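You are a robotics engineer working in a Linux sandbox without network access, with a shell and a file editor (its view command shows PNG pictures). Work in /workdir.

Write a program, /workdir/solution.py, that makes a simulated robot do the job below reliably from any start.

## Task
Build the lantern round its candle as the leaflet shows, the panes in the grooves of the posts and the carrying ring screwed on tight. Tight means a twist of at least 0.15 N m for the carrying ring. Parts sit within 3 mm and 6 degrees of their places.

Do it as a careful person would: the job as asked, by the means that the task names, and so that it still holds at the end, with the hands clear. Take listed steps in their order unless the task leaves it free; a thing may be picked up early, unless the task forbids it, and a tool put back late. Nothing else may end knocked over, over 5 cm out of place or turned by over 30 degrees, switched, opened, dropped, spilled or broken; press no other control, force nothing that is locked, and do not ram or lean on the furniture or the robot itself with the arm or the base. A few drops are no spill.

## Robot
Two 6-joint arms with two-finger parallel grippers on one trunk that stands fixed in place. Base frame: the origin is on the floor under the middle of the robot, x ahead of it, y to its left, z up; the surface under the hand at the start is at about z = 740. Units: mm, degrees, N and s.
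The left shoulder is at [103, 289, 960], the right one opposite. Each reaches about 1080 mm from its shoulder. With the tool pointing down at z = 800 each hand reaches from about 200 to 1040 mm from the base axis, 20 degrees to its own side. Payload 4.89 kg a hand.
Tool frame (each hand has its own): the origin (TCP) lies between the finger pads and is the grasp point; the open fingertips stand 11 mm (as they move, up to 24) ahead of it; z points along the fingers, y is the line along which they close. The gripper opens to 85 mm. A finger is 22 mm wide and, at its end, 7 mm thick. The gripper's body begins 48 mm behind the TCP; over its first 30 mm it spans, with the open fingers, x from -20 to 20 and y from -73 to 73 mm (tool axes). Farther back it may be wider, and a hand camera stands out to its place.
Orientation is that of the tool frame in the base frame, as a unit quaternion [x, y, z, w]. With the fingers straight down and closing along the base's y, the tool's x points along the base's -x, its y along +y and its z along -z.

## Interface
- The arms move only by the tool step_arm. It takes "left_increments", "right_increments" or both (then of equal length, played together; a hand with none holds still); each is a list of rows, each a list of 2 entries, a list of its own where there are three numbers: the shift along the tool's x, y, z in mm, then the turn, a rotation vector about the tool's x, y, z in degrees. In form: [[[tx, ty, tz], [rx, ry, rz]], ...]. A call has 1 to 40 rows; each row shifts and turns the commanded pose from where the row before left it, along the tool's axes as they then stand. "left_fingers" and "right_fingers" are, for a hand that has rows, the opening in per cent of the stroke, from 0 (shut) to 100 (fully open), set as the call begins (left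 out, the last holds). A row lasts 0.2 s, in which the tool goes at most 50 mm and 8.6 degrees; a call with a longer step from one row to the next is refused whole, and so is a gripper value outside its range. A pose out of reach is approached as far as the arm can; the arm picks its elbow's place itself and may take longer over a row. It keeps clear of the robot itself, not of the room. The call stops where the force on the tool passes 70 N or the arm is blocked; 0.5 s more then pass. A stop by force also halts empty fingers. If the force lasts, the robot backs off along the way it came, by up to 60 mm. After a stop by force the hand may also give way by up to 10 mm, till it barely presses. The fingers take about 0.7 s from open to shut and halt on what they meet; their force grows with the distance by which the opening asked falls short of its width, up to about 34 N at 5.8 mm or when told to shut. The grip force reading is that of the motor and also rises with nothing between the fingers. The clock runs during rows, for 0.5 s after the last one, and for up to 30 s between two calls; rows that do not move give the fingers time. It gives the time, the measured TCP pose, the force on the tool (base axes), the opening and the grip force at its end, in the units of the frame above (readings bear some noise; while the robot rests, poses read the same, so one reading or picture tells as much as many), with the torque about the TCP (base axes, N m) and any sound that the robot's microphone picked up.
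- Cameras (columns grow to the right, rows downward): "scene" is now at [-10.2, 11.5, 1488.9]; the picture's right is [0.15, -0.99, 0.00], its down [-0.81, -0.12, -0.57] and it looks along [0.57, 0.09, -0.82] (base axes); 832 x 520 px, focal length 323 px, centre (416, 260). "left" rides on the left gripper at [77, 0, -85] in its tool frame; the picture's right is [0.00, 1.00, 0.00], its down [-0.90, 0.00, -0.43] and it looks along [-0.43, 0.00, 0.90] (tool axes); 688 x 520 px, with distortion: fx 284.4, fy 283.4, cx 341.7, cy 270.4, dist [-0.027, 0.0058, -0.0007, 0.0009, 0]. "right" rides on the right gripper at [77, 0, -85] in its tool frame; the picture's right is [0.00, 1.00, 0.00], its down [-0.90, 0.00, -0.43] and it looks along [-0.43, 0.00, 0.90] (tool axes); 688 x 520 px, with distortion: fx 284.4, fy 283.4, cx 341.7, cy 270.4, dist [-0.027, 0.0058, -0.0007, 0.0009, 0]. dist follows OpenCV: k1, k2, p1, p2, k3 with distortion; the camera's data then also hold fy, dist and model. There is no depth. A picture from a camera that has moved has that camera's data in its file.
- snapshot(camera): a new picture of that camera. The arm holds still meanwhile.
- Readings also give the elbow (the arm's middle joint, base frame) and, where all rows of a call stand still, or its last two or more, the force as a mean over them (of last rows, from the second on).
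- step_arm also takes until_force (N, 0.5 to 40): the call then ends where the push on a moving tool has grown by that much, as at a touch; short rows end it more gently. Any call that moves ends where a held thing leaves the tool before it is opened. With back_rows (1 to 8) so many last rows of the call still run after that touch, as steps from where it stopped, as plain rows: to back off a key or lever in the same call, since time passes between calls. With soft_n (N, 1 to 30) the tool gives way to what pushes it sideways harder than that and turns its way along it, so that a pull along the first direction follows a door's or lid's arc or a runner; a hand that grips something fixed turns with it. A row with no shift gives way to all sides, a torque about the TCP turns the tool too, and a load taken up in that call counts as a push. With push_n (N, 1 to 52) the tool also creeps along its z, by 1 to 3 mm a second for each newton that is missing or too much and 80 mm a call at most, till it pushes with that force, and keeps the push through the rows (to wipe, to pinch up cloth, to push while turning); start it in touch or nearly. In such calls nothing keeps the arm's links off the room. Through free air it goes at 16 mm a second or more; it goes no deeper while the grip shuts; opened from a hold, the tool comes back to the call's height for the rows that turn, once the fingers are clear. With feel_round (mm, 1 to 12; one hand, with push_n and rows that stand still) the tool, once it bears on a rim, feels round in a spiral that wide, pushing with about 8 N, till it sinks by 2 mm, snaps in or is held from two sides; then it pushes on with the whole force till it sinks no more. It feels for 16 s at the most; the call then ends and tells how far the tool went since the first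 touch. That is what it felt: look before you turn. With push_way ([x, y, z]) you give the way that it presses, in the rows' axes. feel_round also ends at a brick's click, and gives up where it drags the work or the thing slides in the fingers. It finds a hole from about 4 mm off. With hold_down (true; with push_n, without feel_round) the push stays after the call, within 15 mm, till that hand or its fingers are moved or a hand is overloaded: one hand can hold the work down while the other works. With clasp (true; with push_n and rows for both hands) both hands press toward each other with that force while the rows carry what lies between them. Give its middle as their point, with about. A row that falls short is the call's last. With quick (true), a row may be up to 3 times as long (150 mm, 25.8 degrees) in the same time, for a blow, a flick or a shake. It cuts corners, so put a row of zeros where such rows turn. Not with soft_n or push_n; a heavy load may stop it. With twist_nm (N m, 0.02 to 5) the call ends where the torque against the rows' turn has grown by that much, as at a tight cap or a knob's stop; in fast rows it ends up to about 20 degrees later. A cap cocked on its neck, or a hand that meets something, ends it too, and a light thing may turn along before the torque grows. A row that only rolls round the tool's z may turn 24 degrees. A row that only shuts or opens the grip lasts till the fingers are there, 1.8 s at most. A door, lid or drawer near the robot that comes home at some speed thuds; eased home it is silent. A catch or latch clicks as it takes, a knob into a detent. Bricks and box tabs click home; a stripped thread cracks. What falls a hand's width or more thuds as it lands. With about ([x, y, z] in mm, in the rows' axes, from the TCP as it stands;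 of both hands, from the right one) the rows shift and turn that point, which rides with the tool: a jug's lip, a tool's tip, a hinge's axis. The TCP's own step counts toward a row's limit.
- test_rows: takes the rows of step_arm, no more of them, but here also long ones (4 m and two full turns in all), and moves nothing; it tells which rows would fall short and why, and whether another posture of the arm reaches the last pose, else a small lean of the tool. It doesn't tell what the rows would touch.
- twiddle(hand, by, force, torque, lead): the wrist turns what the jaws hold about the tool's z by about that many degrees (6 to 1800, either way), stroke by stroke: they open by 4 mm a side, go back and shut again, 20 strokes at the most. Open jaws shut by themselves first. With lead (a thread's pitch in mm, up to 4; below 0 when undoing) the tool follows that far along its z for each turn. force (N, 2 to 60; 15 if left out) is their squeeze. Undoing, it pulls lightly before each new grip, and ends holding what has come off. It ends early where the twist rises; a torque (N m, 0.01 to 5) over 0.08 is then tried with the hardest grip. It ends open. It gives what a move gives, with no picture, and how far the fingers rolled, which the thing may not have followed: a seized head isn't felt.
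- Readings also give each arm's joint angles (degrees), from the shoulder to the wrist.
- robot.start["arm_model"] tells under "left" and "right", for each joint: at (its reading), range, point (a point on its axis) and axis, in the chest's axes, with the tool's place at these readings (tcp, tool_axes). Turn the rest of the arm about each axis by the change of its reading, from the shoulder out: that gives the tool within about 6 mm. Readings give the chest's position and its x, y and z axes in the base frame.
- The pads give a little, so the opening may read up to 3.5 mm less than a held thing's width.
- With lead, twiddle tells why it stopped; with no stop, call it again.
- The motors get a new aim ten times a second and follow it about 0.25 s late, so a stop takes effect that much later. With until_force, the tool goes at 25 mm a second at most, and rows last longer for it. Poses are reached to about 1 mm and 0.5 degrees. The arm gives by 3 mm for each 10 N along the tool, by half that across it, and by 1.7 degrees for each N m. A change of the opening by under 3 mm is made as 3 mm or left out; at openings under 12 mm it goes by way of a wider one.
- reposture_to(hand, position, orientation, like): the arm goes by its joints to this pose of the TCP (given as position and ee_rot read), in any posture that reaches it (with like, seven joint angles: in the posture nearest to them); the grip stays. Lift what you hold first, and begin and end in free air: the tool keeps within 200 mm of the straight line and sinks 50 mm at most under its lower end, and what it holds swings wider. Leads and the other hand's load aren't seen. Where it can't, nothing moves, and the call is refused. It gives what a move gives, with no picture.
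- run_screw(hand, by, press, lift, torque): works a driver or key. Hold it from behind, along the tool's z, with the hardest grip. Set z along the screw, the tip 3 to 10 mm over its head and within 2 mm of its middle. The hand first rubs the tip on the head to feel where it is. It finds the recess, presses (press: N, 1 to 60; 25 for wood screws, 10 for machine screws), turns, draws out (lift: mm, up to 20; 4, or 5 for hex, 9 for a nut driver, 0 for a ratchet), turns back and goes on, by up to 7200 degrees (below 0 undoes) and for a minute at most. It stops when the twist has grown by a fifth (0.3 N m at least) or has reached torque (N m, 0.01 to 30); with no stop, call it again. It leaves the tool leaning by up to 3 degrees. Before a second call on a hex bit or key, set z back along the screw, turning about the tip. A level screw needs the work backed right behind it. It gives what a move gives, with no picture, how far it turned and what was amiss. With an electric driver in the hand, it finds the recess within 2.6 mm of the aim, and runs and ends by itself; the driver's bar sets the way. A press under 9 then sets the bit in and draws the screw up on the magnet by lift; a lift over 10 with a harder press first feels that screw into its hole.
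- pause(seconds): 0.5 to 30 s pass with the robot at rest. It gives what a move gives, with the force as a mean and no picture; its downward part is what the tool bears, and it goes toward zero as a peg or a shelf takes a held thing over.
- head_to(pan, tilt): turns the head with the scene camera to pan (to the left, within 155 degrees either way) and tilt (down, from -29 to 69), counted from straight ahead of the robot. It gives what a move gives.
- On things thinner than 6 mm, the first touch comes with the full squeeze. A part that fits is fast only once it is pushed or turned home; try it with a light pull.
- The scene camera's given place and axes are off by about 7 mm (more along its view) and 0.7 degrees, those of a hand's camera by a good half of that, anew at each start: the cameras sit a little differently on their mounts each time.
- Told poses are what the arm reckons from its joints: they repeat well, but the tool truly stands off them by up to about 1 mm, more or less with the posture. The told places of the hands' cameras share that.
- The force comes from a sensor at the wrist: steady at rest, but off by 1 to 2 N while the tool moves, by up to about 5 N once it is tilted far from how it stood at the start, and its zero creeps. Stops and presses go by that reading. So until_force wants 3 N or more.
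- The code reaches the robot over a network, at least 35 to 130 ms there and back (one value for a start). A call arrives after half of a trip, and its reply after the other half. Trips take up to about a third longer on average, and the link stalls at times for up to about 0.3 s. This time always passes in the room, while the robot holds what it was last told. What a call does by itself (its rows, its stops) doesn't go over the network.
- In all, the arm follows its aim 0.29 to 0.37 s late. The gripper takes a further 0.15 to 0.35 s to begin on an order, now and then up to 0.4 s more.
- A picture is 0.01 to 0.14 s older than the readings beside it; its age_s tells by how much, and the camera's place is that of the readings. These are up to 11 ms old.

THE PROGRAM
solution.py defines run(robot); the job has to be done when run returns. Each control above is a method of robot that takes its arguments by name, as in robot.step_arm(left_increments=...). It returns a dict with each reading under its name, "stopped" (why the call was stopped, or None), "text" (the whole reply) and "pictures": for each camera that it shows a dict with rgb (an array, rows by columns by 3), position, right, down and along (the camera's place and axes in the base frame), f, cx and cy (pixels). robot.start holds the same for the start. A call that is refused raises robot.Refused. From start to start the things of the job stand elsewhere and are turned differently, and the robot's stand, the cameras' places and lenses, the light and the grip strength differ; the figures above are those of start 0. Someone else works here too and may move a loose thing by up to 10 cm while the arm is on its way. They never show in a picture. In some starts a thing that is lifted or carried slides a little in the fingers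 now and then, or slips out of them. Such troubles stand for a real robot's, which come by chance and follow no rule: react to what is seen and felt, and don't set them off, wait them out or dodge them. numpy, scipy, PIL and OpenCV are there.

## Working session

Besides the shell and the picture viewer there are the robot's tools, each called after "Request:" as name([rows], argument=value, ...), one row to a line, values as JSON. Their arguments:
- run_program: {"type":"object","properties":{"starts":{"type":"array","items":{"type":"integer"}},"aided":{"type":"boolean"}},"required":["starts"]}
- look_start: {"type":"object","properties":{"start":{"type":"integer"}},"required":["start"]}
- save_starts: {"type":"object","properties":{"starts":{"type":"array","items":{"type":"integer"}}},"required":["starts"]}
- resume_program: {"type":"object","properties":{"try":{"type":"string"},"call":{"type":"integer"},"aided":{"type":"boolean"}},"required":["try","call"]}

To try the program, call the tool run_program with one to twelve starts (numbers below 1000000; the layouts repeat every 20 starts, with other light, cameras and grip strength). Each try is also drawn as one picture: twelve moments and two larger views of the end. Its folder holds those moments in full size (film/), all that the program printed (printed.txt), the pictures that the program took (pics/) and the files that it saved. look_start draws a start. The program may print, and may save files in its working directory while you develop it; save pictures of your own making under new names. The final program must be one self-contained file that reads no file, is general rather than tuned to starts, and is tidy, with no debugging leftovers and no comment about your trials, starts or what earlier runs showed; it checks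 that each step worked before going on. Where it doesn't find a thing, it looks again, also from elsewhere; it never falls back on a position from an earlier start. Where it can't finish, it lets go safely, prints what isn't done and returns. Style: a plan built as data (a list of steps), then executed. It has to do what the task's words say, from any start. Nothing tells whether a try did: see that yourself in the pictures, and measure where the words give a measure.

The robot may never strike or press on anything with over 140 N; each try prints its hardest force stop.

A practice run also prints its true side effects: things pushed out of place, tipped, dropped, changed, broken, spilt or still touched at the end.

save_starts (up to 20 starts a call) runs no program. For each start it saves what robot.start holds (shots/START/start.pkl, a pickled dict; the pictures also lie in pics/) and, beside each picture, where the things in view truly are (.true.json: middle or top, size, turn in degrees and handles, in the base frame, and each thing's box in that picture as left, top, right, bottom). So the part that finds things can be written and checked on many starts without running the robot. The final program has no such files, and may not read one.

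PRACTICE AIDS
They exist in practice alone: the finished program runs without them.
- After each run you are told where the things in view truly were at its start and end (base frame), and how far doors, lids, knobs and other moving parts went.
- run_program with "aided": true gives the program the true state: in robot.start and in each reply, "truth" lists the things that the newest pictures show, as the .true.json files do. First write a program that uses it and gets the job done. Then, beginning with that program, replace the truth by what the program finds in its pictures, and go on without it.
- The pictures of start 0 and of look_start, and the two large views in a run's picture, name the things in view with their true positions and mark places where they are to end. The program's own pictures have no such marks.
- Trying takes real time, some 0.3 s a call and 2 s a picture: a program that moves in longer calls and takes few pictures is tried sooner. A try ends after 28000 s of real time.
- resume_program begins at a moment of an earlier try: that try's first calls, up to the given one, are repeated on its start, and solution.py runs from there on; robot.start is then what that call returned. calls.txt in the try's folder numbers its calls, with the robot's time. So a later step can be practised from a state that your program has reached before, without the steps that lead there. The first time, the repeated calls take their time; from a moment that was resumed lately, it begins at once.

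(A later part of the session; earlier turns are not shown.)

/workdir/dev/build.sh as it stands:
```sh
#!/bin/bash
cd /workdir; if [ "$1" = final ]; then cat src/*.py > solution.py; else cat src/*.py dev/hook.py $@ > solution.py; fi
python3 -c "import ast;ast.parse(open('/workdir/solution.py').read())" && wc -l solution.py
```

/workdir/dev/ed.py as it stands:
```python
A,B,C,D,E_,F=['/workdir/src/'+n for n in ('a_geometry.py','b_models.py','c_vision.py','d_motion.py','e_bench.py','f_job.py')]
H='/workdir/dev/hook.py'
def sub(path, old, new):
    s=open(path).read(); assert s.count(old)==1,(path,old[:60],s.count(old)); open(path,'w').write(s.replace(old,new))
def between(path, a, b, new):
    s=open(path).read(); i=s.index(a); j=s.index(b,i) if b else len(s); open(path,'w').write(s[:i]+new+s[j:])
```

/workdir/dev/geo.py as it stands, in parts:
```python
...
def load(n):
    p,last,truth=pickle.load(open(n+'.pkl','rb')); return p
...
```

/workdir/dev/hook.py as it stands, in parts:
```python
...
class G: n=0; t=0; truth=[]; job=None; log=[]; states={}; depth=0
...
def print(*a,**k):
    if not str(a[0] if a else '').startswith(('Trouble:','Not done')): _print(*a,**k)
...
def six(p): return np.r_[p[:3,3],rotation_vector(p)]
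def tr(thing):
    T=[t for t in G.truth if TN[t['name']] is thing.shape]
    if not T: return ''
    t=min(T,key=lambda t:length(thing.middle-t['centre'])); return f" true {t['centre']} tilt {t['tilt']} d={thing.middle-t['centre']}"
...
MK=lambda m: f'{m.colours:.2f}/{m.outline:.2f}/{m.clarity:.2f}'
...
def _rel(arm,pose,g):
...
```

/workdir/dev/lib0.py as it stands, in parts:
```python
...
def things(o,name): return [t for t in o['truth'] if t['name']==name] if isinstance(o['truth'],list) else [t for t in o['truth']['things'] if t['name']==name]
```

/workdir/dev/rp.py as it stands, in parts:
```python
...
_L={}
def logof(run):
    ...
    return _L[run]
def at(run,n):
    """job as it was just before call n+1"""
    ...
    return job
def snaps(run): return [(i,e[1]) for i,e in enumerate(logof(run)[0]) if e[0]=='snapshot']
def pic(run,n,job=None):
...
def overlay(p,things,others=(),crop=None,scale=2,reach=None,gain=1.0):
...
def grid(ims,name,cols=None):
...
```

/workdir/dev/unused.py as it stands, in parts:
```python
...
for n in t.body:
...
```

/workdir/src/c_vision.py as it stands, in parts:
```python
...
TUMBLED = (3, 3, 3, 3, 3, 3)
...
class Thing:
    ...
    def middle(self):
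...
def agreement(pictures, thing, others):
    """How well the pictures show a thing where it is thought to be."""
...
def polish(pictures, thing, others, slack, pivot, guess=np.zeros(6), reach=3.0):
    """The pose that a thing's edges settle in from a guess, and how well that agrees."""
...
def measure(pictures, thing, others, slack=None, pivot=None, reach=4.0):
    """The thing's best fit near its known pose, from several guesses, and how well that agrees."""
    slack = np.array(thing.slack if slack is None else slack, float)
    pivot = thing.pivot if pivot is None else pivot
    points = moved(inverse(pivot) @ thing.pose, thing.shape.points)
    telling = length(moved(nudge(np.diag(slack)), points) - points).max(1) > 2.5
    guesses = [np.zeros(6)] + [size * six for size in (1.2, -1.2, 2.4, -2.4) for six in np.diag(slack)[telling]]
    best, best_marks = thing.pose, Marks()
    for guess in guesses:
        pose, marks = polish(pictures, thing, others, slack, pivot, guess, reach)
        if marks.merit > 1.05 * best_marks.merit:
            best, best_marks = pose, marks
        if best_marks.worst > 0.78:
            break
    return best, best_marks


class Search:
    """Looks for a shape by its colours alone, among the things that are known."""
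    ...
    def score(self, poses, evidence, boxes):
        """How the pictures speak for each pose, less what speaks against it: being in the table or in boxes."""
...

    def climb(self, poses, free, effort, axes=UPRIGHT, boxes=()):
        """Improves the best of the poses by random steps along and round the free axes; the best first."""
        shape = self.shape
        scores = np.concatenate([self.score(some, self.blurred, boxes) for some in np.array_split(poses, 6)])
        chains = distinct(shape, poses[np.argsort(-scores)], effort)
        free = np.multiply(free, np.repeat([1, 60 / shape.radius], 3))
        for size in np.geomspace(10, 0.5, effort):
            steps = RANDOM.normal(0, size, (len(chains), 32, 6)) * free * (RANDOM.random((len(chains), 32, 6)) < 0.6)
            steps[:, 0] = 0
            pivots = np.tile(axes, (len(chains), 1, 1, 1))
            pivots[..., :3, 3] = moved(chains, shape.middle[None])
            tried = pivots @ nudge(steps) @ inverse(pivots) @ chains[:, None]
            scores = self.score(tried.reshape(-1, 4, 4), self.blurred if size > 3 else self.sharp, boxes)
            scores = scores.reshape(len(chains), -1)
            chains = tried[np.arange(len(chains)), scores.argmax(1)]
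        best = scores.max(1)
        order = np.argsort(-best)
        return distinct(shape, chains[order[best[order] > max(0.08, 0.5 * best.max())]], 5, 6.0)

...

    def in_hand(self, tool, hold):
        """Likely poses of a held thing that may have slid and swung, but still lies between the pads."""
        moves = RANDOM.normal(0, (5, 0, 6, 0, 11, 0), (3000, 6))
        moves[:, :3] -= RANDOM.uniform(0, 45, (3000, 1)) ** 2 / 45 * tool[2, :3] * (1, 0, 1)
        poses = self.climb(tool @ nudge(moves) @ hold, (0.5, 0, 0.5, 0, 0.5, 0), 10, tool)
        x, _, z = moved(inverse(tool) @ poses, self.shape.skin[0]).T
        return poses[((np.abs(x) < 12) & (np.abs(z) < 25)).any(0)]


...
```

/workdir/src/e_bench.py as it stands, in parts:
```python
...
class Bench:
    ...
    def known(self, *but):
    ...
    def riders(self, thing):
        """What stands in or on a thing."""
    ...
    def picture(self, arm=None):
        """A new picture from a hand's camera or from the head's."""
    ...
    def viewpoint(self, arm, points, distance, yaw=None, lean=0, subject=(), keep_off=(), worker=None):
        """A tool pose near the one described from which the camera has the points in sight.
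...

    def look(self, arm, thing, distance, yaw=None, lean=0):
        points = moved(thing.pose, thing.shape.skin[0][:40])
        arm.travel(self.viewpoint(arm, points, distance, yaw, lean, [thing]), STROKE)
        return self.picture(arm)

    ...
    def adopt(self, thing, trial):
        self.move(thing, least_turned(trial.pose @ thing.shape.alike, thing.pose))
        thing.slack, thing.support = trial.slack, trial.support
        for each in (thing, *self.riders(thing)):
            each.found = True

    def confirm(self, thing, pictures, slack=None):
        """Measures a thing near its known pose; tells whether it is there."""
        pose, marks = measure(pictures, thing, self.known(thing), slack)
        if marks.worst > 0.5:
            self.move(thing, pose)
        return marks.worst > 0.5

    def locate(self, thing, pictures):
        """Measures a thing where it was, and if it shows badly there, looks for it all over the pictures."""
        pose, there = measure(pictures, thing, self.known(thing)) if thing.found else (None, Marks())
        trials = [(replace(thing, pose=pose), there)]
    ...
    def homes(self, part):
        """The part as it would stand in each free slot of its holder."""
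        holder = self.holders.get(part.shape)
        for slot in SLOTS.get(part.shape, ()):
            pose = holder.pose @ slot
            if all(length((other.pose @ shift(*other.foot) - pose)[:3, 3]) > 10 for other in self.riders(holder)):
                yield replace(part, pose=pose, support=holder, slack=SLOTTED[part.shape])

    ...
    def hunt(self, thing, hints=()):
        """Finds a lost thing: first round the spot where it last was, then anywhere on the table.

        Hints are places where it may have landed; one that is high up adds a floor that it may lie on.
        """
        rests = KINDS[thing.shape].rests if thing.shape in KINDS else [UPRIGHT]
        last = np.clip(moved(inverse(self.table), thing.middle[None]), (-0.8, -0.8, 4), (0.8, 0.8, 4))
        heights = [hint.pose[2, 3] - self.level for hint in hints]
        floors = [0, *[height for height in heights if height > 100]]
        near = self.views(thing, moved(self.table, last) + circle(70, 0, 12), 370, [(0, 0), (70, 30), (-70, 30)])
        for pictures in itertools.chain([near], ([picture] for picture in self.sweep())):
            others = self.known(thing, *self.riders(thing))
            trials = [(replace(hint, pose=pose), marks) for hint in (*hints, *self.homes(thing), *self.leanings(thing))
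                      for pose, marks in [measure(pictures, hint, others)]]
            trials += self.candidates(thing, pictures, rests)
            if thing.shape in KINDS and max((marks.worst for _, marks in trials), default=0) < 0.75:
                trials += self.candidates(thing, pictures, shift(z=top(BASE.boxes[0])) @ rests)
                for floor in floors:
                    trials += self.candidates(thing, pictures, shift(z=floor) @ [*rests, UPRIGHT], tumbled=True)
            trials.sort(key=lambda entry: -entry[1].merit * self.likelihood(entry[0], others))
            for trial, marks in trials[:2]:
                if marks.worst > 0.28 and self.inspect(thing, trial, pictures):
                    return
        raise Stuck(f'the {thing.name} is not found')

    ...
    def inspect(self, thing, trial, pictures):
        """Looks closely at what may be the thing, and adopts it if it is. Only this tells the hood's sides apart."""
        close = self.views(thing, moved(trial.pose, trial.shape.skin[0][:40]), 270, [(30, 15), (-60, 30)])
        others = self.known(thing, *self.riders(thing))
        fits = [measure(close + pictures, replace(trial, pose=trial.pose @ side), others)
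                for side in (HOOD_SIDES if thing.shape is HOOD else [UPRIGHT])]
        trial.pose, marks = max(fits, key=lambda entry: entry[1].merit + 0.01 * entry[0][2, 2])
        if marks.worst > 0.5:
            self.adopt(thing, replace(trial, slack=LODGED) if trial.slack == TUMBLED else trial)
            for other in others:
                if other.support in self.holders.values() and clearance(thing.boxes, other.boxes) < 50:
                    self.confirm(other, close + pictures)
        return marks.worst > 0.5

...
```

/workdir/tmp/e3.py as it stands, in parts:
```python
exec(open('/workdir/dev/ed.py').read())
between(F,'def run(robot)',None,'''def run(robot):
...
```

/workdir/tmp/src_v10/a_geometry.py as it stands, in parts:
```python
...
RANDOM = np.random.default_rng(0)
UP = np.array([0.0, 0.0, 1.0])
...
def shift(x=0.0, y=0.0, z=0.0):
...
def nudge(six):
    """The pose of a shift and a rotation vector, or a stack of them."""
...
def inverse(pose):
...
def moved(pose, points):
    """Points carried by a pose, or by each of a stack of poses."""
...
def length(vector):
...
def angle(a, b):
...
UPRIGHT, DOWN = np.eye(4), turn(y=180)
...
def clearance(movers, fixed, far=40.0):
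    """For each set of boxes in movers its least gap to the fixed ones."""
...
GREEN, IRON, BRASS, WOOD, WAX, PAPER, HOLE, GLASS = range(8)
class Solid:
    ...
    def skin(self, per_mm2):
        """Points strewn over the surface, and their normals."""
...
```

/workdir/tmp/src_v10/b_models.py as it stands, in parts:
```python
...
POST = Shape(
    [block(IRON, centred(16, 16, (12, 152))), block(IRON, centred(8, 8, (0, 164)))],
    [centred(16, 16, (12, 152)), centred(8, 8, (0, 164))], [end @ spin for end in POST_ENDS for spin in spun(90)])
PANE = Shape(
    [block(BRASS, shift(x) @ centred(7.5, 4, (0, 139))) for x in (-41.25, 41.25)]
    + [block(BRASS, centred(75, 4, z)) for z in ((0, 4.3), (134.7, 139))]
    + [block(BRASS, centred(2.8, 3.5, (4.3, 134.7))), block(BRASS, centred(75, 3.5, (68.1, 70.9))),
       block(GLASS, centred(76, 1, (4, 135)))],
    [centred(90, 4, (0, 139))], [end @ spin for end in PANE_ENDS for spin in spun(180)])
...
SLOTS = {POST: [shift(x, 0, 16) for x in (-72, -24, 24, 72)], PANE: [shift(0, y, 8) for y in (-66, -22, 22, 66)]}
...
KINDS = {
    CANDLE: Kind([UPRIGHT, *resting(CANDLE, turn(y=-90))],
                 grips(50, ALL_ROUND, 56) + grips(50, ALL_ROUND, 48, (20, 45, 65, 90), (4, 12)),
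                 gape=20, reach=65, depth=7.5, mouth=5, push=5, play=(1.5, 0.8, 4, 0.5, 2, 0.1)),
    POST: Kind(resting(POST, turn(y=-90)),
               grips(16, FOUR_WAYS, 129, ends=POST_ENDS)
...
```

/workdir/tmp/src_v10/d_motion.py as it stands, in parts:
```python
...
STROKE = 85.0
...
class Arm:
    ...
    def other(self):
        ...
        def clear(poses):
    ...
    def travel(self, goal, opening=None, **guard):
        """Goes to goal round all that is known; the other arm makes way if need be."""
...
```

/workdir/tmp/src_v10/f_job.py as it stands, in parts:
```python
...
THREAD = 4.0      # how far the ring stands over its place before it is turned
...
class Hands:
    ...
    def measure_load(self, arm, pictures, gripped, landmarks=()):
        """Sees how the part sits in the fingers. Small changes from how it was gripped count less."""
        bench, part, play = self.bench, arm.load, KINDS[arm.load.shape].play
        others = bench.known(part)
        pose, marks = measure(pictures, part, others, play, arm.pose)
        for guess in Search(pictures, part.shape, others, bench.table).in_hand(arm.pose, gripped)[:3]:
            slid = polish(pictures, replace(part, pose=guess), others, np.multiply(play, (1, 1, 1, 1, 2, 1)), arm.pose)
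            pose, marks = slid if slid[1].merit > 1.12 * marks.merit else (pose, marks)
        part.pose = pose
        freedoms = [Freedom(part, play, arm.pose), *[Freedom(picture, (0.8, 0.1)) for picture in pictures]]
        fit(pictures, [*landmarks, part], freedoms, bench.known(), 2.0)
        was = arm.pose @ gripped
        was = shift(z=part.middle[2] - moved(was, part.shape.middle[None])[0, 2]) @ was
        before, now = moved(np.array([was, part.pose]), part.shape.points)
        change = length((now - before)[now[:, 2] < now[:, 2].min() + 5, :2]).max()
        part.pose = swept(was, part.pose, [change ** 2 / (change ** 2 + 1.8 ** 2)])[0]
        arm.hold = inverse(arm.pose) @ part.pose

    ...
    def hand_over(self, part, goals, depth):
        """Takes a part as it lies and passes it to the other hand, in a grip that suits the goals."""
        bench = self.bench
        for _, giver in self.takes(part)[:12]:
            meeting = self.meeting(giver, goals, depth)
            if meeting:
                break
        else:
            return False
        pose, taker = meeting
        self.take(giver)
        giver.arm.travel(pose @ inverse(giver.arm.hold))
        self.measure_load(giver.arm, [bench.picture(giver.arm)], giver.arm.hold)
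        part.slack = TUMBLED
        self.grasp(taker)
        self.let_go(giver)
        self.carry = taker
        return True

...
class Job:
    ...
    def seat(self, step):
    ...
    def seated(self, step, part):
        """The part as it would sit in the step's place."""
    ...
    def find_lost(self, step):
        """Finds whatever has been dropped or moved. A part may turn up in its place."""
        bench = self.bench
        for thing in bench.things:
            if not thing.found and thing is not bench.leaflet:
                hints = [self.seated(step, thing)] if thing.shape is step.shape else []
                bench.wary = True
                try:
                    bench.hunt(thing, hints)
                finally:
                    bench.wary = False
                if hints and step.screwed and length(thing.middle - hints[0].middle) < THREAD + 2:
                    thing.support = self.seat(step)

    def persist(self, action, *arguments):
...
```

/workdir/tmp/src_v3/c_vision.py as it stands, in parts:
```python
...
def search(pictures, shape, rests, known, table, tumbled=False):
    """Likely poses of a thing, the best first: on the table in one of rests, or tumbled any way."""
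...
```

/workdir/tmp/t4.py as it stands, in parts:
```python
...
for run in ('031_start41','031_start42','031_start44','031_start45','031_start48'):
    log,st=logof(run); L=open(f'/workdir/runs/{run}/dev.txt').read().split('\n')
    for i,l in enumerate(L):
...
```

```bash
cd /workdir; cat > tmp/e.py <<'E'
exec(open('/workdir/dev/ed.py').read())
sub(C,'''            break
    return best, best_marks
''','''            break
    stays = agreement(pictures, thing, others)
    return (thing.pose, stays) if stays.merit > 1.1 * best_marks.merit else (best, best_marks)
''')
sub(C,'''    def in_hand(self, tool, hold):
        """Likely poses of a held thing that may have slid and swung, but still lies between the pads."""
        moves = RANDOM.normal(0, (5, 0, 6, 0, 11, 0), (3000, 6))
''','''    def in_hand(self, tool, hold, spread):
        """Likely poses of a held thing that may have slid and swung, but still lies between the pads."""
        moves = spread * RANDOM.normal(0, (5, 0, 6, 0, 11, 0), (3000, 6))
''')
sub(E_,'''    def look(self, arm, thing, distance, yaw=None, lean=0):
        points = moved(thing.pose, thing.shape.skin[0][:40])
        arm.travel(self.viewpoint(arm, points, distance, yaw, lean, [thing]), STROKE)
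''','''    def look(self, arm, thing, distance, yaw=None, lean=0, worker=None):
        points = moved(thing.pose, thing.shape.skin[0][:40])
        arm.travel(self.viewpoint(arm, points, distance, yaw, lean, [thing], worker=worker), STROKE)
''')
sub(E_,'''            each.found = True

''','''            each.found = True
        if thing in self.holders.values():
            self.reseat(thing)

    def reseat(self, holder):
        """Notes all that stands in a holder with its foot in the nearest slot."""
        for rider in self.riders(holder):
            off = min((holder.pose @ SLOTS[rider.shape] - rider.pivot)[:, :3, 3], key=length)
            if length(off) > 3:
                rider.pose = shift(*off) @ rider.pose

''')
sub(E_,'''            if all(length((other.pose @ shift(*other.foot) - pose)[:3, 3]) > 10 for other in self.riders(holder)):
''','''            if all(length((other.pivot - pose)[:3, 3]) > 20 for other in self.riders(holder) if other.found):
''')
sub(E_,'''                if other.support in self.holders.values() and clearance(thing.boxes, other.boxes) < 50:
''','''                if other.support in self.holders.values() and clearance(thing.boxes, other.boxes) < 12:
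''')
sub(F,'''        for guess in Search(pictures, part.shape, others, bench.table).in_hand(arm.pose, gripped)[:3]:
            slid = polish(pictures, replace(part, pose=guess), others, np.multiply(play, (1, 1, 1, 1, 2, 1)), arm.pose)
            pose, marks = slid if slid[1].merit > 1.12 * marks.merit else (pose, marks)
        part.pose = pose
''','''        search, loose = Search(pictures, part.shape, others, bench.table), np.multiply(play, (1, 1, 1, 1, 2, 1))
        margin = 1.12 if len(pictures) > 1 else 1.4
        for spread in (1, 3, 3):
            for guess in search.in_hand(arm.pose, gripped, spread)[:3]:
                slid = polish(pictures, replace(part, pose=guess), others, loose, arm.pose)
                pose, marks = slid if slid[1].merit > margin * marks.merit else (pose, marks)
            if marks.worst > 0.5:
                break
        part.pose = pose
''')
sub(F,'''        self.measure_load(giver.arm, [bench.picture(giver.arm)], giver.arm.hold)
''','''        side_view = bench.look(taker.arm, part, 260, lean=45, worker=giver.arm.pose)
        self.measure_load(giver.arm, [bench.picture(giver.arm), side_view], giver.arm.hold)
''')
sub(F,'''                hints = [self.seated(step, thing)] if thing.shape is step.shape else []
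''','''                seated = self.seated(step, thing) if thing.shape is step.shape else None
                hints = [seated, replace(seated, support=None, slack=TUMBLED)] if seated else []
''')
sub(F,'''                if hints and step.screwed and length(thing.middle - hints[0].middle) < THREAD + 2:
                    thing.support = self.seat(step)
''','''                if seated and length(thing.middle - seated.middle) < 2 + THREAD * step.screwed:
                    thing.support = seated.support
''')
sub(E_,'''        heights = [hint.pose[2, 3] - self.level for hint in hints]
        floors = [0, *[height for height in heights if height > 100]]
''','''        floors = {0, *[height for hint in hints if (height := hint.pose[2, 3] - self.level) > 100]}
''')
E
python3 tmp/e.py; cat src/a_geometry.py | sed -n 1,110p
```

```text
"""Builds the lantern: candle, posts, panes, roof, vent hood and carrying ring.

Every part is a small solid model. It is found by its colour, measured by fitting the
model's edges to the hand cameras' pictures, and set in place by touch.
Units: mm, degrees, N. Poses are 4 x 4 matrices in the robot's base frame.
"""
import itertools
from contextlib import suppress
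from dataclasses import dataclass, field, replace
from functools import cached_property

import cv2
import numpy as np
from scipy.spatial import ConvexHull
from scipy.spatial.transform import Rotation

RANDOM = np.random.default_rng(0)
UP = np.array([0.0, 0.0, 1.0])


class Trouble(Exception):
    """A move or a check failed; the step is looked at afresh and tried again."""
    weight = 1


class Stuck(Trouble):
    """A trouble that trying again will hardly cure."""
    weight = 4


# ---------------------------------------------------------------- poses

def shift(x=0.0, y=0.0, z=0.0):
    pose = np.eye(4)
    pose[:3, 3] = x, y, z
    return pose


def turn(x=0.0, y=0.0, z=0.0):
    """The pose of a rotation vector."""
    pose = np.eye(4)
    pose[:3, :3] = cv2.Rodrigues(np.radians([x, y, z]))[0]
    return pose


def nudge(six):
    """The pose of a shift and a rotation vector, or a stack of them."""
    flat = np.reshape(six, (-1, 6))
    poses = np.tile(np.eye(4), (len(flat), 1, 1))
    poses[:, :3, 3] = flat[:, :3]
    poses[:, :3, :3] = Rotation.from_rotvec(flat[:, 3:], degrees=True).as_matrix()
    return poses.reshape(*np.shape(six)[:-1], 4, 4)


def rotation_vector(pose):
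    return Rotation.from_matrix(pose[..., :3, :3]).as_rotvec(degrees=True)


def inverse(pose):
    return np.linalg.inv(pose)


def moved(pose, points):
    """Points carried by a pose, or by each of a stack of poses."""
    return points @ np.swapaxes(pose[..., :3, :3], -1, -2) + pose[..., None, :3, 3]


def length(vector):
    return np.linalg.norm(vector, axis=-1)


def unit(vector):
    return vector / np.maximum(length(vector)[..., None], 1e-9)


def angle(a, b):
    return np.degrees(np.arccos(np.clip((unit(a) * unit(b)).sum(-1), -1, 1)))


def heading(vector):
    return np.degrees(np.arctan2(vector[1], vector[0]))


def spun(step):
    return np.array([turn(z=spin) for spin in range(0, 360, step)])


def least_turned(poses, like):
    return poses[length(rotation_vector(inverse(poses) @ like)).argmin()]


UPRIGHT, DOWN = np.eye(4), turn(y=180)


# ---------------------------------------------------------------- boxes, for keeping clear

def box(x, y, z):
    """A box from its three ranges: a pose whose axes are scaled to its half sizes."""
    ranges = np.array([x, y, z], float)
    return shift(*ranges.mean(1)) @ np.diag([*np.ptp(ranges, axis=1) / 2, 1])


def centred(x, y, z):
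    """A box of width x and y round the z axis, over the range z."""
    return box((-x / 2, x / 2), (-y / 2, y / 2), z)


def octagon(width, z):
    """Four boxes that wrap a round piece."""
    return [turn(z=spin) @ centred(width, 0.41 * width, z) for spin in (0, 45, 90, 135)]
```

```bash
cd /workdir; cat > tmp/t1.py <<'E'
exec(open('/workdir/dev/rp.py').read())
import time
run='054_start141'
print([s for s in snaps(run) if 380<s[0]<400])
for n in (385,394):
  j=at(run,n-2); b=j.bench; 
  pics=[b.picture({'left':b.arms[0],'right':b.arms[1]}[logof(run)[0][k][1]]) for k in (n-1,n)]
  arm=next(a for a in b.arms if a.load); arm.load.pose=arm.pose@arm.hold
  t=time.time(); j.hands.measure_load(arm,pics,arm.hold,[b.base]); print(time.time()-t, angle(arm.load.pose[:3,2],UP))
run='054_start145'
j=at(run,108); b=j.bench; p=pic(run,109); h=b.things[2]; was=h.middle; b.locate(h,[p]); print(h.middle-was)
j=at(run,237); b=j.bench; p=pic(run,238); h=b.things[2]; b.locate(h,[p]); print([r.middle for r in b.riders(h)]); print([t['centre'] for t in G.truth if 'framed' in t['name']])
E
python3 tmp/t1.py
```

```text
[(384, 'right'), (385, 'left'), (393, 'right'), (394, 'left')]
[  0     0] in hand seen [-4.1 -0.7  0.4  1.2 -0.3 -0.7] used [-3.5 -0.6  0.4] ag 0.20/0.49/0.37 true [620.0, 83.0, 1046.0] tilt 39 d=[ -0.9 -29.8 -18.3]
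4.439668416976929 0.9105423483463325
[  0     0] in hand seen [-2.3 -0.   0.6  0.3 -0.3 -0.4] used [-1.5 -0.   0.6] ag 0.20/0.47/0.37 true [621.0, 79.0, 1047.0] tilt 38 d=[ -1.4 -29.2 -19.4]
4.213281631469727 0.4742597100703761
[0. 0. 0.]
[array([632. , 167.7, 818.6]), array([623. , 204.6, 818.6]), array([610.9, 253.2, 818.6]), array([601.9, 290. , 818.6])]
[[603.0, 290.0, 818.0], [612.0, 253.0, 818.0], [624.0, 205.0, 818.0], [633.0, 168.0, 818.0]]
```

```bash
cd /workdir; cat > tmp/t1.py <<'E'
exec(open('/workdir/dev/rp.py').read())
run='054_start141'
for n in (385,):
  j=at(run,n-2); b=j.bench; 
  pics=[b.picture({'left':b.arms[0],'right':b.arms[1]}[logof(run)[0][k][1]]) for k in (n-1,n)]
  arm=next(a for a in b.arms if a.load); part=arm.load; part.pose=arm.pose@arm.hold; others=b.known(part)
  search=Search(pics,part.shape,others,b.table); best=None
  for spread in (1,3,3,4):
    for guess in search.in_hand(arm.pose, arm.hold, spread)[:3]:
        s=polish(pics, replace(part, pose=guess), others, np.multiply(KINDS[PANE].play, (1, 1, 1, 1, 2, 1)), arm.pose)
        print(spread,MK(s[1]), six(inverse(arm.pose)@s[0]@inverse(arm.hold)))
        if not best or s[1].merit>best[1].merit: best=s
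  grid([overlay(p,[replace(part,pose=best[0])],others,crop=(0,0,688,520),scale=1) for p in pics],'t1')
E
python3 tmp/t1.py
```

```text
Traceback (most recent call last):
  File "/workdir/tmp/t1.py", line 13, in <module>
    grid([overlay(p,[replace(part,pose=best[0])],others,crop=(0,0,688,520),scale=1) for p in pics],'t1')
                                       ~~~~^^^
TypeError: 'NoneType' object is not subscriptable
```

View /workdir/tmp/t1.png

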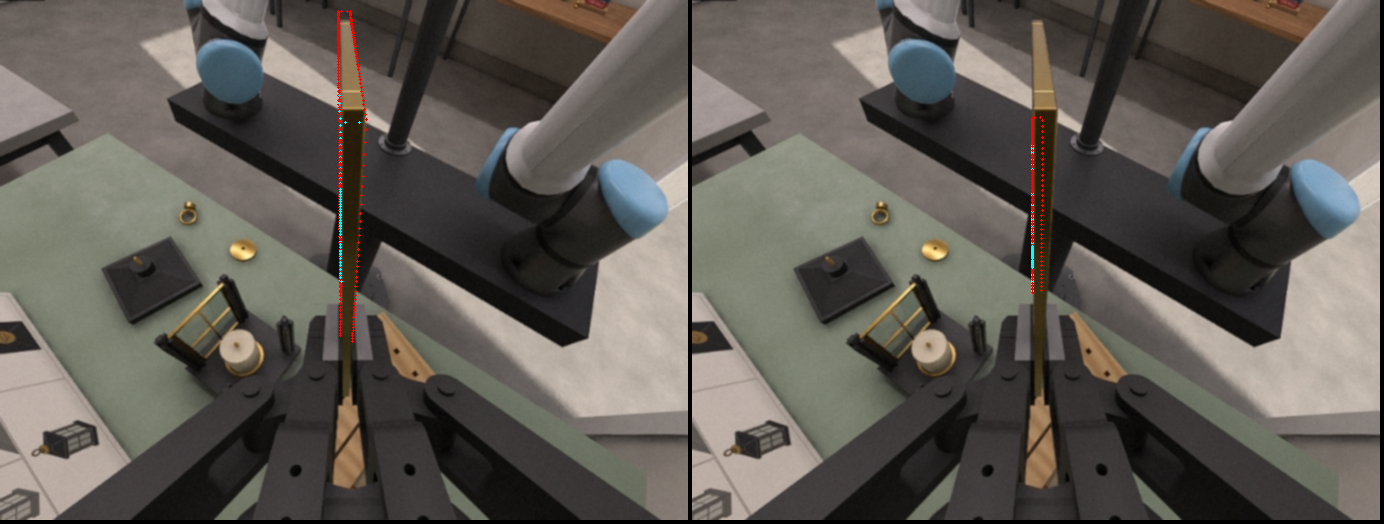

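```bash
cd /workdir; cat > tmp/t1.py <<'E'
exec(open('/workdir/dev/rp.py').read())
run='054_start141'
for n in (385,):
  j=at(run,n-2); b=j.bench; 
  pics=[b.picture({'left':b.arms[0],'right':b.arms[1]}[logof(run)[0][k][1]]) for k in (n-1,n)]
  arm=next(a for a in b.arms if a.load); part=arm.load; part.pose=arm.pose@arm.hold; others=b.known(part)
  search=Search(pics,part.shape,others,b.table); best=None
  tool=arm.pose
  moves=RANDOM.uniform(-1,1,(30000,6))*(50,0,50,0,50,0)
  poses=tool@nudge(moves)@arm.hold
  sc=np.concatenate([search.score(p,search.blurred,()) for p in np.array_split(poses,30)])
  for k in np.argsort(-sc)[:5]: print(sc[k].round(2), moves[k], moved(poses[k],PANE.middle[None]))
  grid([overlay(p,[replace(part,pose=poses[sc.argmax()])],others,crop=(0,0,688,520),scale=1) for p in pics],'t1')
E
python3 tmp/t1.py
```

```text
-0.01 [-49.4   0.  -48.    0.  -49.4  -0. ] [[ 620.4  146.  1097.7]]
-0.01 [-47.8   0.  -48.2  -0.  -48.2   0. ] [[ 620.3  143.6 1096.8]]
-0.01 [-12.3  -0.  -31.4  -0.  -49.4   0. ] [[ 620.1  109.  1081.2]]
-0.01 [-16.5   0.  -35.9   0.  -46.6  -0. ] [[ 620.1  111.2 1083.5]]
-0.01 [-21.2   0.  -43.7   0.  -42.3   0. ] [[ 620.1  112.5 1088. ]]
```

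View /workdir/tmp/t1.png

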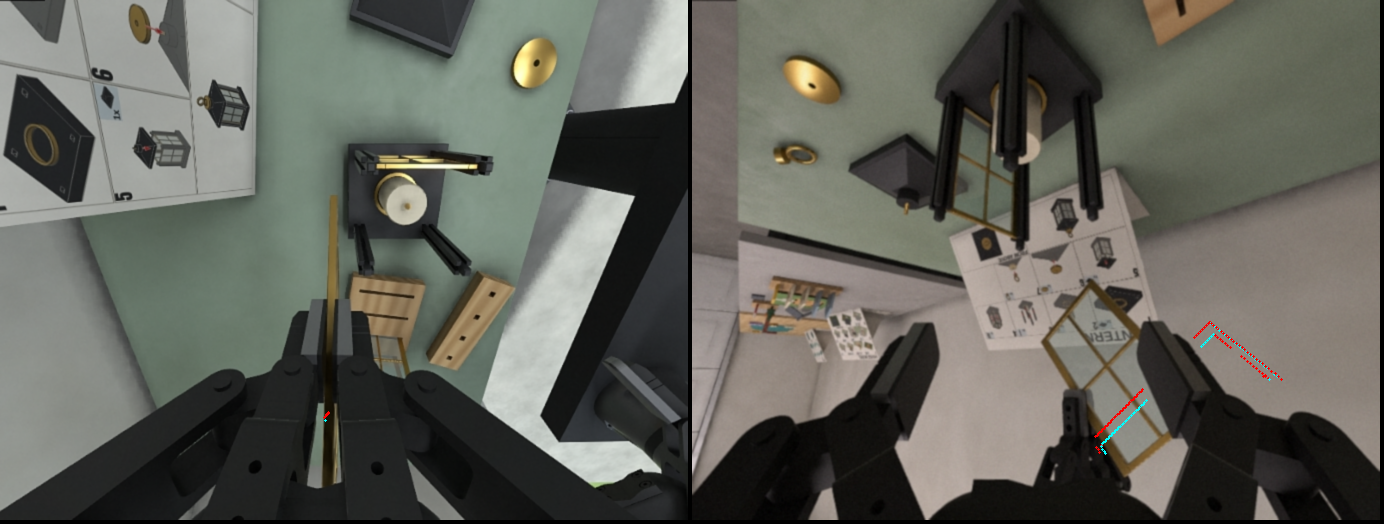

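```bash
cd /workdir; cat > tmp/t1.py <<'E'
exec(open('/workdir/dev/rp.py').read())
run='054_start141'
for n in (385,):
  j=at(run,n-2); b=j.bench; 
  pics=[b.picture({'left':b.arms[0],'right':b.arms[1]}[logof(run)[0][k][1]]) for k in (n-1,n)]
  arm=next(a for a in b.arms if a.load); part=arm.load; part.pose=arm.pose@arm.hold; others=b.known(part)
  tool=arm.pose
  moves=RANDOM.uniform(-1,1,(60000,6))*(60,0,60,0,50,0)
  poses=tool@nudge(moves)@arm.hold
  near=(length(moved(poses,PANE.middle[None])[:,0]-(620,83,1046))<6)&(np.abs(angle(poses[:,:3,2],UP)-39)<4)
  for known in (others,b.known(part,b.leaflet)):
    search=Search(pics,part.shape,known,b.table)
    sc=np.concatenate([search.score(p,search.blurred,()) for p in np.array_split(poses,60)])
    for k in np.argsort(-sc)[:3]: print(sc[k].round(2), moves[k], moved(poses[k],PANE.middle[None]))
    print('near',sc[near].max(), moves[near][sc[near].argmax()])
  p0=poses[near][sc[near].argmax()]
  s=polish(pics, replace(part, pose=p0), others, np.multiply(KINDS[PANE].play, (1, 1, 1, 1, 2, 1)), arm.pose); print(MK(s[1]))
  ev=(np.clip(search.sharp[1][BRASS]*127+127,0,255)).astype(np.uint8)
  grid([overlay(pics[1],[replace(part,pose=s[0])],others,crop=(250,250,600,520),scale=2),cv2.resize(np.dstack([ev]*3)[250:520,250:600],None,fx=2,fy=2)],'t1')
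E
python3 tmp/t1.py
```

```text
-0.0 [-45.    0.  -55.    0.  -49.8  -0. ] [[ 620.4  141.9 1105. ]]
-0.0 [-48.7  -0.  -52.3   0.  -50.    0. ] [[ 620.4  145.8 1102.4]]
-0.0 [-41.3  -0.  -54.6   0.  -49.8  -0. ] [[ 620.3  138.2 1104.6]]
near -0.09213788379245537 [  6.7   0.   -4.8  -0.  -40.5   0. ]
0.03 [-58.    0.  -15.   -0.   28.4   0. ] [[ 619.8   78.7 1050.2]]
0.03 [-57.9   0.  -15.5   0.   29.5   0. ] [[ 619.8   77.6 1051.3]]
0.03 [-57.4   0.  -14.1  -0.   27.8  -0. ] [[ 619.8   78.8 1049. ]]
near -0.0867302833010488 [  6.7   0.   -4.8  -0.  -40.5   0. ]
0.28/0.40/0.28
```

View /workdir/tmp/t1.png

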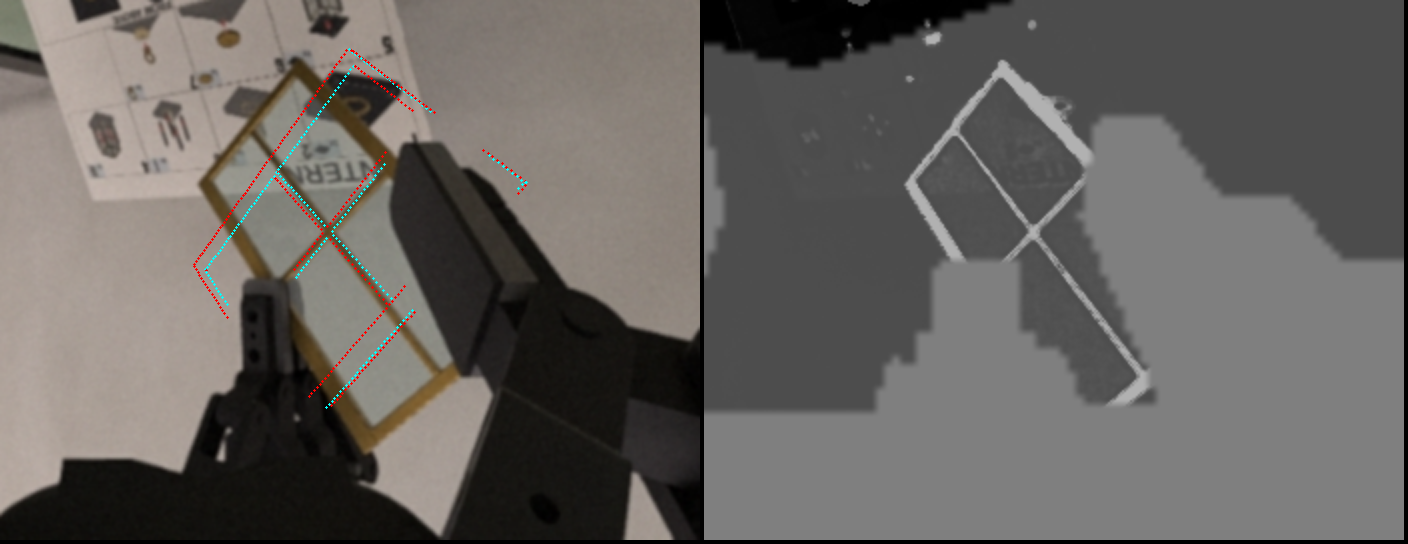

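```bash
cd /workdir; cat > tmp/e.py <<'E'
exec(open('/workdir/dev/ed.py').read())
sub(C,'''    def in_hand(self, tool, hold, spread):''','''    def in_hand(self, tool, hold):''')
sub(C,'''moves = spread * RANDOM.normal(0, (5, 0, 6''','''moves = RANDOM.normal(0, (5, 0, 6''')
sub(C,'''(0.5, 0, 0.5, 0, 0.5, 0), 10, tool)''','''(0.5, 0, 0.5, 0, 0.5, 0), 10, tool, least=0)''')
sub(C,'''axes=UPRIGHT, boxes=()):''','''axes=UPRIGHT, boxes=(), least=0.08):''')
sub(C,'''max(0.08, 0.5 * best.max())''','''max(least, 0.5 * best.max())''')
between(F,"        search, loose = Search(","        part.pose = pose\n        freedoms",'''        search, margin = Search(pictures, part.shape, bench.known(part, bench.leaflet), bench.table), 1.12
        if len(pictures) == 1:
            margin = 1.4
        for guess in search.in_hand(arm.pose, gripped)[:3]:
            slid = polish(pictures, replace(part, pose=guess), others, np.multiply(play, (1, 1, 1, 1, 2, 1)), arm.pose)
            pose, marks = slid if slid[1].merit > margin * marks.merit else (pose, marks)
''')
sub(F,'''        search, margin = Search(pictures, part.shape, bench.known(part, bench.leaflet), bench.table), 1.12
        if len(pictures) == 1:
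            margin = 1.4
''','''        search = Search(pictures, part.shape, bench.known(part, bench.leaflet), bench.table)
        margin = 1.12 if len(pictures) > 1 else 1.4
''')
E
python3 tmp/e.py; ls runs/04[3-8]_*/log.pkl | wc -l; grep -H "in hand seen" runs/0[34]*/dev.txt | python3 -c "
import sys,re
for l in sys.stdin:
    m=re.search(r'seen \[([^\]]*)\]',l); v=[float(x) for x in m.group(1).split()]
    if max(map(abs,v[:3]))>6 or abs(v[4])>4: print(l.strip()[:175])
" | head -50
```

```text
28
runs/031_start42/dev.txt:[112   272] in hand seen [ 1.7 -0.4 15.8 -0.3  0.5 -0. ] used [ 0.8 -0.2 15.8] ag 0.96/0.90/0.77 true [538.0, 78.0, 872.0] tilt 1 d=[ 0.7 -0.4  1.6]
runs/031_start49/dev.txt:[ 46   115] in hand seen [ 0.  -1.1 20.7  0.4 -0.  -0. ] used [-0.  -0.3 20.7] ag 0.89/0.96/0.78 true [490.0, -1.0, 835.0] tilt 1 d=[ 0.8 -0.   1. ]
runs/031_start54/dev.txt:[229   526] in hand seen [ 1.3  1.2  6.6 -0.3 -0.7 -0.1] used [0.7 0.6 6.6] ag 0.85/0.96/0.75 true [461.0, 52.0, 1023.0] tilt 1 d=[-0.3 -1.3  0.6]
runs/032_start22/dev.txt:[222   482] in hand seen [-0.6  0.1 16.1  0.1  0.2  0. ] used [-0.1  0.1 16.1] ag 0.75/0.88/0.68 true [490.0, 80.0, 1012.0] tilt 0 d=[0.3 0.7 1.2]
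runs/032_start55/dev.txt:[164   368] in hand seen [ 1.1  0.4 15.7 -0.1  1.6 -0. ] used [ 0.3  0.1 15.7] ag 0.89/0.68/0.50 true [441.0, 179.0, 869.0] tilt 1 d=[0.1 0.4 5.1]
runs/032_start55/dev.txt:[173   383] in hand seen [ 1.1  0.  19.3 -0.   1.3 -0. ] used [ 0.4 -0.  19.3] ag 0.91/0.66/0.51 true [441.0, 179.0, 884.0] tilt 1 d=[-0.3  0.8  1.5]
runs/032_start55/dev.txt:[182   397] in hand seen [ 0.8  0.2 19.7 -0.1  1.1 -0. ] used [ 0.2 -0.  19.7] ag 0.92/0.68/0.53 true [441.0, 180.0, 888.0] tilt 1 d=[-0.7 -0.3  0.7]
runs/032_start58/dev.txt:[333   762] in hand seen [ 9.3 -0.7 16.8  0.1  6.5  0.1] used [ 9.  -0.7 16.8] ag 0.85/0.87/0.58 true [596.0, -52.0, 1032.0] tilt 5 d=[ 0.1 -0.2 -0.6]
runs/034_start61/dev.txt:[231   589] in hand seen [ 1.4  2.2 28.1 -0.4  0.3 -0. ] used [ 1.   1.5 28.1] ag 0.92/0.92/0.78 true [540.0, -29.0, 1000.0] tilt 0 d=[-0.7 -0.2  0.5]
runs/034_start64/dev.txt:[114   295] in hand seen [  0.1  -0.9 -13.2   0.4  -2.1   0. ] used [  0.   -0.2 -13.2] ag 0.98/0.84/0.70 true [487.0, -32.0, 900.0] tilt 2 d=[3.1 0.6
runs/034_start64/dev.txt:[346   846] in hand seen [-0.4  0.7 -2.9 -0.3 -4.7  0. ] used [-0.1  0.1 -2.9] ag 0.99/0.87/0.71 true [539.0, 50.0, 1031.0] tilt 180 d=[ 2.  -0.8  2.6
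runs/034_start64/dev.txt:[389   986] in hand seen [ 3.8  0.1 -2.7  0.   5.5  0. ] used [ 4.1  0.  -2. ] ag 0.98/0.92/0.84 true [418.0, -272.0, 816.0] tilt 6 d=[ 0.8 -0.1  2. ]
runs/034_start65/dev.txt:[128   308] in hand seen [-5.5  1.9 35.2 -1.2 -6.   0. ] used [-5.   1.8 35.3] ag 0.95/0.96/0.87 true [538.0, 80.0, 851.0] tilt 6 d=[ 0.  -0.1  2.1]
runs/034_start65/dev.txt:[136   321] in hand seen [-6.2 -0.1 37.8 -0.3 -6.2  0. ] used [-5.4  0.1 37.7] ag 0.94/0.96/0.86 true [540.0, 79.0, 884.0] tilt 1 d=[1.9 0.1 2.2]
runs/034_start65/dev.txt:[183   429] in hand seen [ 0.4 -0.9 15.3  0.1 -0.1  0.3] used [ 0.  -0.2 15.3] ag 0.84/0.99/0.88 true [490.0, -80.0, 1012.0] tilt 0 d=[-0.3 -0.7  1.7]
runs/034_start65/dev.txt:[192   455] in hand seen [ 0.4 -1.3 21.4  0.2 -0.   0.3] used [ 0.1 -0.5 21.4] ag 0.84/0.99/0.90 true [490.0, -81.0, 1021.0] tilt 0 d=[-0.4  0.2  1.6]
runs/034_start65/dev.txt:[430  1106] in hand seen [ 3.9  0.2 -6.7  0.3 -0.2  0. ] used [ 4.2  0.1 -6.1] ag 0.92/0.76/0.67 true [409.0, -246.0, 817.0] tilt 0 d=[ 0.9 -1.7  2.6]
runs/034_start66/dev.txt:[119   339] in hand seen [-41.2   2.7  35.6  -0.3   1.1  -0. ] used [-41.3   2.7  35.5] ag 0.99/0.71/0.64 true [571.0, -103.0, 890.0] tilt 180 d=[ -3.
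runs/034_start69/dev.txt:[264   655] in hand seen [ 1.3  2.6 23.8 -0.9 -0.   0.4] used [ 1.   1.9 23.8] ag 0.85/0.96/0.77 true [412.0, 2.0, 1005.0] tilt 1 d=[-0.6 -0.4  0.9]
runs/038_start100/dev.txt:[226   493] in hand seen [-1.3 -1.2 17.9  0.1  0.4 -0.1] used [-0.7 -0.6 17.9] ag 0.73/0.95/0.74 true [490.0, 178.0, 1011.0] tilt 1 d=[1.1 0.5 1.6]
runs/038_start106/dev.txt:[176   381] in hand seen [ 0.5 -0.4 11.4  0.1  0.1  0.4] used [ 0.1 -0.1 11.4] ag 0.88/0.99/0.89 true [570.0, -51.0, 1016.0] tilt 0 d=[0.  0.7 1.1]
runs/038_start109/dev.txt:[ 70   167] in hand seen [ 1.4  0.7 26.8 -0.   0.1  0. ] used [ 0.6  0.3 26.8] ag 0.96/0.89/0.80 true [539.0, -80.0, 861.0] tilt 0 d=[-0.1 -0.1  1.9]
runs/038_start109/dev.txt:[196   467] in hand seen [-25.8   0.3  -7.5  -0.4 -13.2   0.2] used [-25.8   0.3  -7.4] ag 0.92/0.67/0.58 true [479.0, 9.0, 1097.0] tilt 7 d=[  1.7  
runs/038_start109/dev.txt:[235   578] in hand seen [ 0.8 -1.   6.2  0.1 -0.2  0.1] used [ 0.3 -0.4  6.2] ag 0.84/0.97/0.79 true [410.0, 1.0, 1023.0] tilt 0 d=[-0.5 -0.2  0.6]
runs/043_start76/dev.txt:[420  1117] in hand seen [-0.7 -0.  -2.2 -0.1 -5.7  0.1] used [-1.1 -0.  -1.5] ag 0.86/0.83/0.69 true [491.0, -183.0, 814.0] tilt 1 d=[-1.3  1.6 -0. ]
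runs/043_start80/dev.txt:[378  1126] in hand seen [ 3.5  1.  -6.4 -0.4  0.4 -0.1] used [ 2.8  0.8 -6.5] ag 0.96/0.91/0.76 true [451.0, -127.0, 799.0] tilt 103 d=[-1.7  0.7  4.
runs/048_start121/dev.txt:[304   756] in hand seen [-2.1  0.5  0.3 -0.1 -6.7 -0. ] used [-1.6  0.2 -0.3] ag 0.84/0.86/0.74 true [410.0, -197.0, 813.0] tilt 1 d=[-1.4  0.1  1.6
```

```bash
cd /workdir; cat > tmp/t2.py <<'E'
exec(open('/workdir/dev/rp.py').read())
import re,time
_P=P; P=lambda *a:None
for run in sys.argv[1:]:
    try: log,states=logof(run)
    except Exception as e: print(run,e); continue
    lines=open(f'/workdir/runs/{run}/dev.txt').read().split('\n')
    first=False
    for l in lines:
        if '] held' in l: first=True
        if 'in hand seen' in l and first:
            first=False
            n=int(l[1:].split()[0]); k=n
            while log[k-1][0]=='snapshot': k-=1
            try:
                j=at(run,k-1); b=j.bench
                pics=[b.picture({'left':b.arms[0],'right':b.arms[1]}[log[i][1]]) for i in range(k,n+1)]
                arm=next(a for a in b.arms if a.load); arm.load.pose=arm.pose@arm.hold; g=arm.hold
                if arm.load.shape not in (PANE,POST): continue
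                seat=[b.base] if len(pics)>1 else []
                j.hands.measure_load(arm,pics,g,seat)
                new=_rel(arm,G.fitted,g); old=np.array([float(x) for x in re.search(r'seen \[([^\]]*)\]',l).group(1).split()])
                if np.abs(new-old).max()>1.0 or np.abs(old).max()>6: print(run,n,arm.load.name,len(pics),'old',old,'new',new,tr(arm.load),flush=True)
            except Exception as e: print(run,n,'ERR',repr(e)[:80])
    _L.clear()
E
export OMP_NUM_THREADS=1; (timeout 500 python3 tmp/t2.py 032_start22 032_start58 034_start61 034_start65 034_start69 048_start121 048_start122 > tmp/o1.txt 2>&1 &) ; timeout 500 python3 tmp/t2.py 038_start100 038_start106 038_start109 034_start66 031_start54 054_start141 048_start123 > tmp/o2.txt 2>&1; sleep 20; cat tmp/o1.txt tmp/o2.txt | cut -c1-220
```

```text
032_start22 222 pane 2 old [-0.6  0.1 16.1  0.1  0.2  0. ] new [-0.6  0.1 16.1  0.1  0.2  0. ]  true [490.0, 80.0, 1012.0] tilt 0 d=[0.3 0.7 1.2]
034_start61 231 pane 2 old [ 1.4  2.2 28.1 -0.4  0.3 -0. ] new [ 1.4  2.2 28.1 -0.4  0.3 -0. ]  true [540.0, -29.0, 1000.0] tilt 0 d=[-0.7 -0.2  0.5]
034_start65 128 post 2 old [-5.5  1.9 35.2 -1.2 -6.   0. ] new [-5.5  1.9 35.2 -1.2 -6.   0. ]  true [538.0, 80.0, 851.0] tilt 6 d=[ 0.  -0.1  2.1]
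034_start65 183 pane 2 old [ 0.4 -0.9 15.3  0.1 -0.1  0.3] new [ 0.5 -0.9 15.3  0.1 -0.1  0.3]  true [490.0, -80.0, 1012.0] tilt 0 d=[-0.3 -0.8  1.7]
034_start69 264 pane 2 old [ 1.3  2.6 23.8 -0.9 -0.   0.4] new [ 1.3  2.6 23.8 -0.9 -0.   0.4]  true [412.0, 2.0, 1005.0] tilt 1 d=[-0.5 -0.4  0.9]
038_start100 226 pane 2 old [-1.3 -1.2 17.9  0.1  0.4 -0.1] new [-1.3 -1.2 17.9  0.1  0.4 -0.1]  true [490.0, 178.0, 1011.0] tilt 1 d=[1.1 0.5 1.6]
038_start106 176 pane 2 old [ 0.5 -0.4 11.4  0.1  0.1  0.4] new [ 0.5 -0.4 11.4  0.1  0.1  0.4]  true [570.0, -51.0, 1016.0] tilt 0 d=[0.  0.7 1.1]
038_start109 70 post 2 old [ 1.4  0.7 26.8 -0.   0.1  0. ] new [ 1.4  0.7 26.7 -0.   0.1  0. ]  true [539.0, -80.0, 861.0] tilt 0 d=[-0.1 -0.   2. ]
038_start109 196 pane 1 old [-25.8   0.3  -7.5  -0.4 -13.2   0.2] new [ -0.7   0.4 -11.2  -0.4  -0.8   0.1]  true [479.0, 9.0, 1097.0] tilt 7 d=[3.8 4.6 0.1]
038_start109 212 pane 2 old [ 0.4  0.3 -2.   0.1  0.   0.2] new [  0.7   0.4 -20.4   0.1   0.1   0. ]  true [569.0, -1.0, 1048.0] tilt 0 d=[0.3 1.4 1.2]
038_start109 235 pane 2 old [ 0.8 -1.   6.2  0.1 -0.2  0.1] new [ 0.8 -1.1  6.2  0.1 -0.2  0.1]  true [410.0, 1.0, 1023.0] tilt 0 d=[-0.5 -0.2  0.6]
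034_start66 119 post 2 old [-41.2   2.7  35.6  -0.3   1.1  -0. ] new [-25.9   1.   23.4  -0.2   0.9  -0. ]  true [571.0, -103.0, 890.0] tilt 180 d=[ -1.3  -8.  -34.9]
034_start66 154 post 2 old [ 0.4 -0.3 -0.  -0.2  0.1 -0. ] new [ 2.5 -0.5  3.1 -0.1  0.3 -0. ]  true [570.0, -104.0, 889.0] tilt 180 d=[-0.4 -4.   1. ]
034_start66 248 post 2 old [-0.8  2.2  4.1 -0.7  0.6  0. ] new [-0.4  1.1  3.6 -0.6  0.8  0. ]  true [410.0, -5.0, 889.0] tilt 177 d=[-1.1  0.4 -1.5]
031_start54 229 pane 2 old [ 1.3  1.2  6.6 -0.3 -0.7 -0.1] new [ 1.3  1.2  6.6 -0.3 -0.7 -0.1]  true [461.0, 52.0, 1023.0] tilt 1 d=[-0.2 -1.3  0.6]
054_start141 94 post 2 old [-6.5 -0.8  6.3  0.  -4.2  0. ] new [-6.5 -0.8  6.3  0.  -4.2  0. ]  true [594.0, -31.0, 887.0] tilt 176 d=[ 0.5 -0.9  2.2]
054_start141 302 pane 2 old [10.1 -0.8 -8.7 -0.  10.5  0. ] new [10.1 -0.8 -8.7 -0.  10.5  0. ]  true [543.0, -31.0, 1035.0] tilt 11 d=[-0.4 -0.6  1.7]
054_start141 348 pane 1 old [-34.8  -0.8  -0.3   0.  -33.7   0.2] new [-2.5 -0.6 -0.4  0.1 -0.6 -0.1]  true [508.0, 162.0, 1156.0] tilt 14 d=[2.8 0.3 3.4]
054_start141 385 pane 2 old [-4.1 -0.7  0.4  1.2 -0.3 -0.7] new [-1.6 -0.7  0.4  1.1 -0.3 -0.7]  true [620.0, 83.0, 1046.0] tilt 39 d=[ -0.8 -32.3 -18.3]
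```

```bash
cd /workdir; dev/build.sh final; awk 'length>120{print FILENAME": "FNR}' solution.py; python3 dev/unused.py; python3 -m pyflakes solution.py 2>&1 | head; cp solution.py tmp/final_c.py; rm -rf tmp/src_v11; cp -r src tmp/src_v11
```

```text
2114 solution.py
def run
python3.13: No module named pyflakes
```

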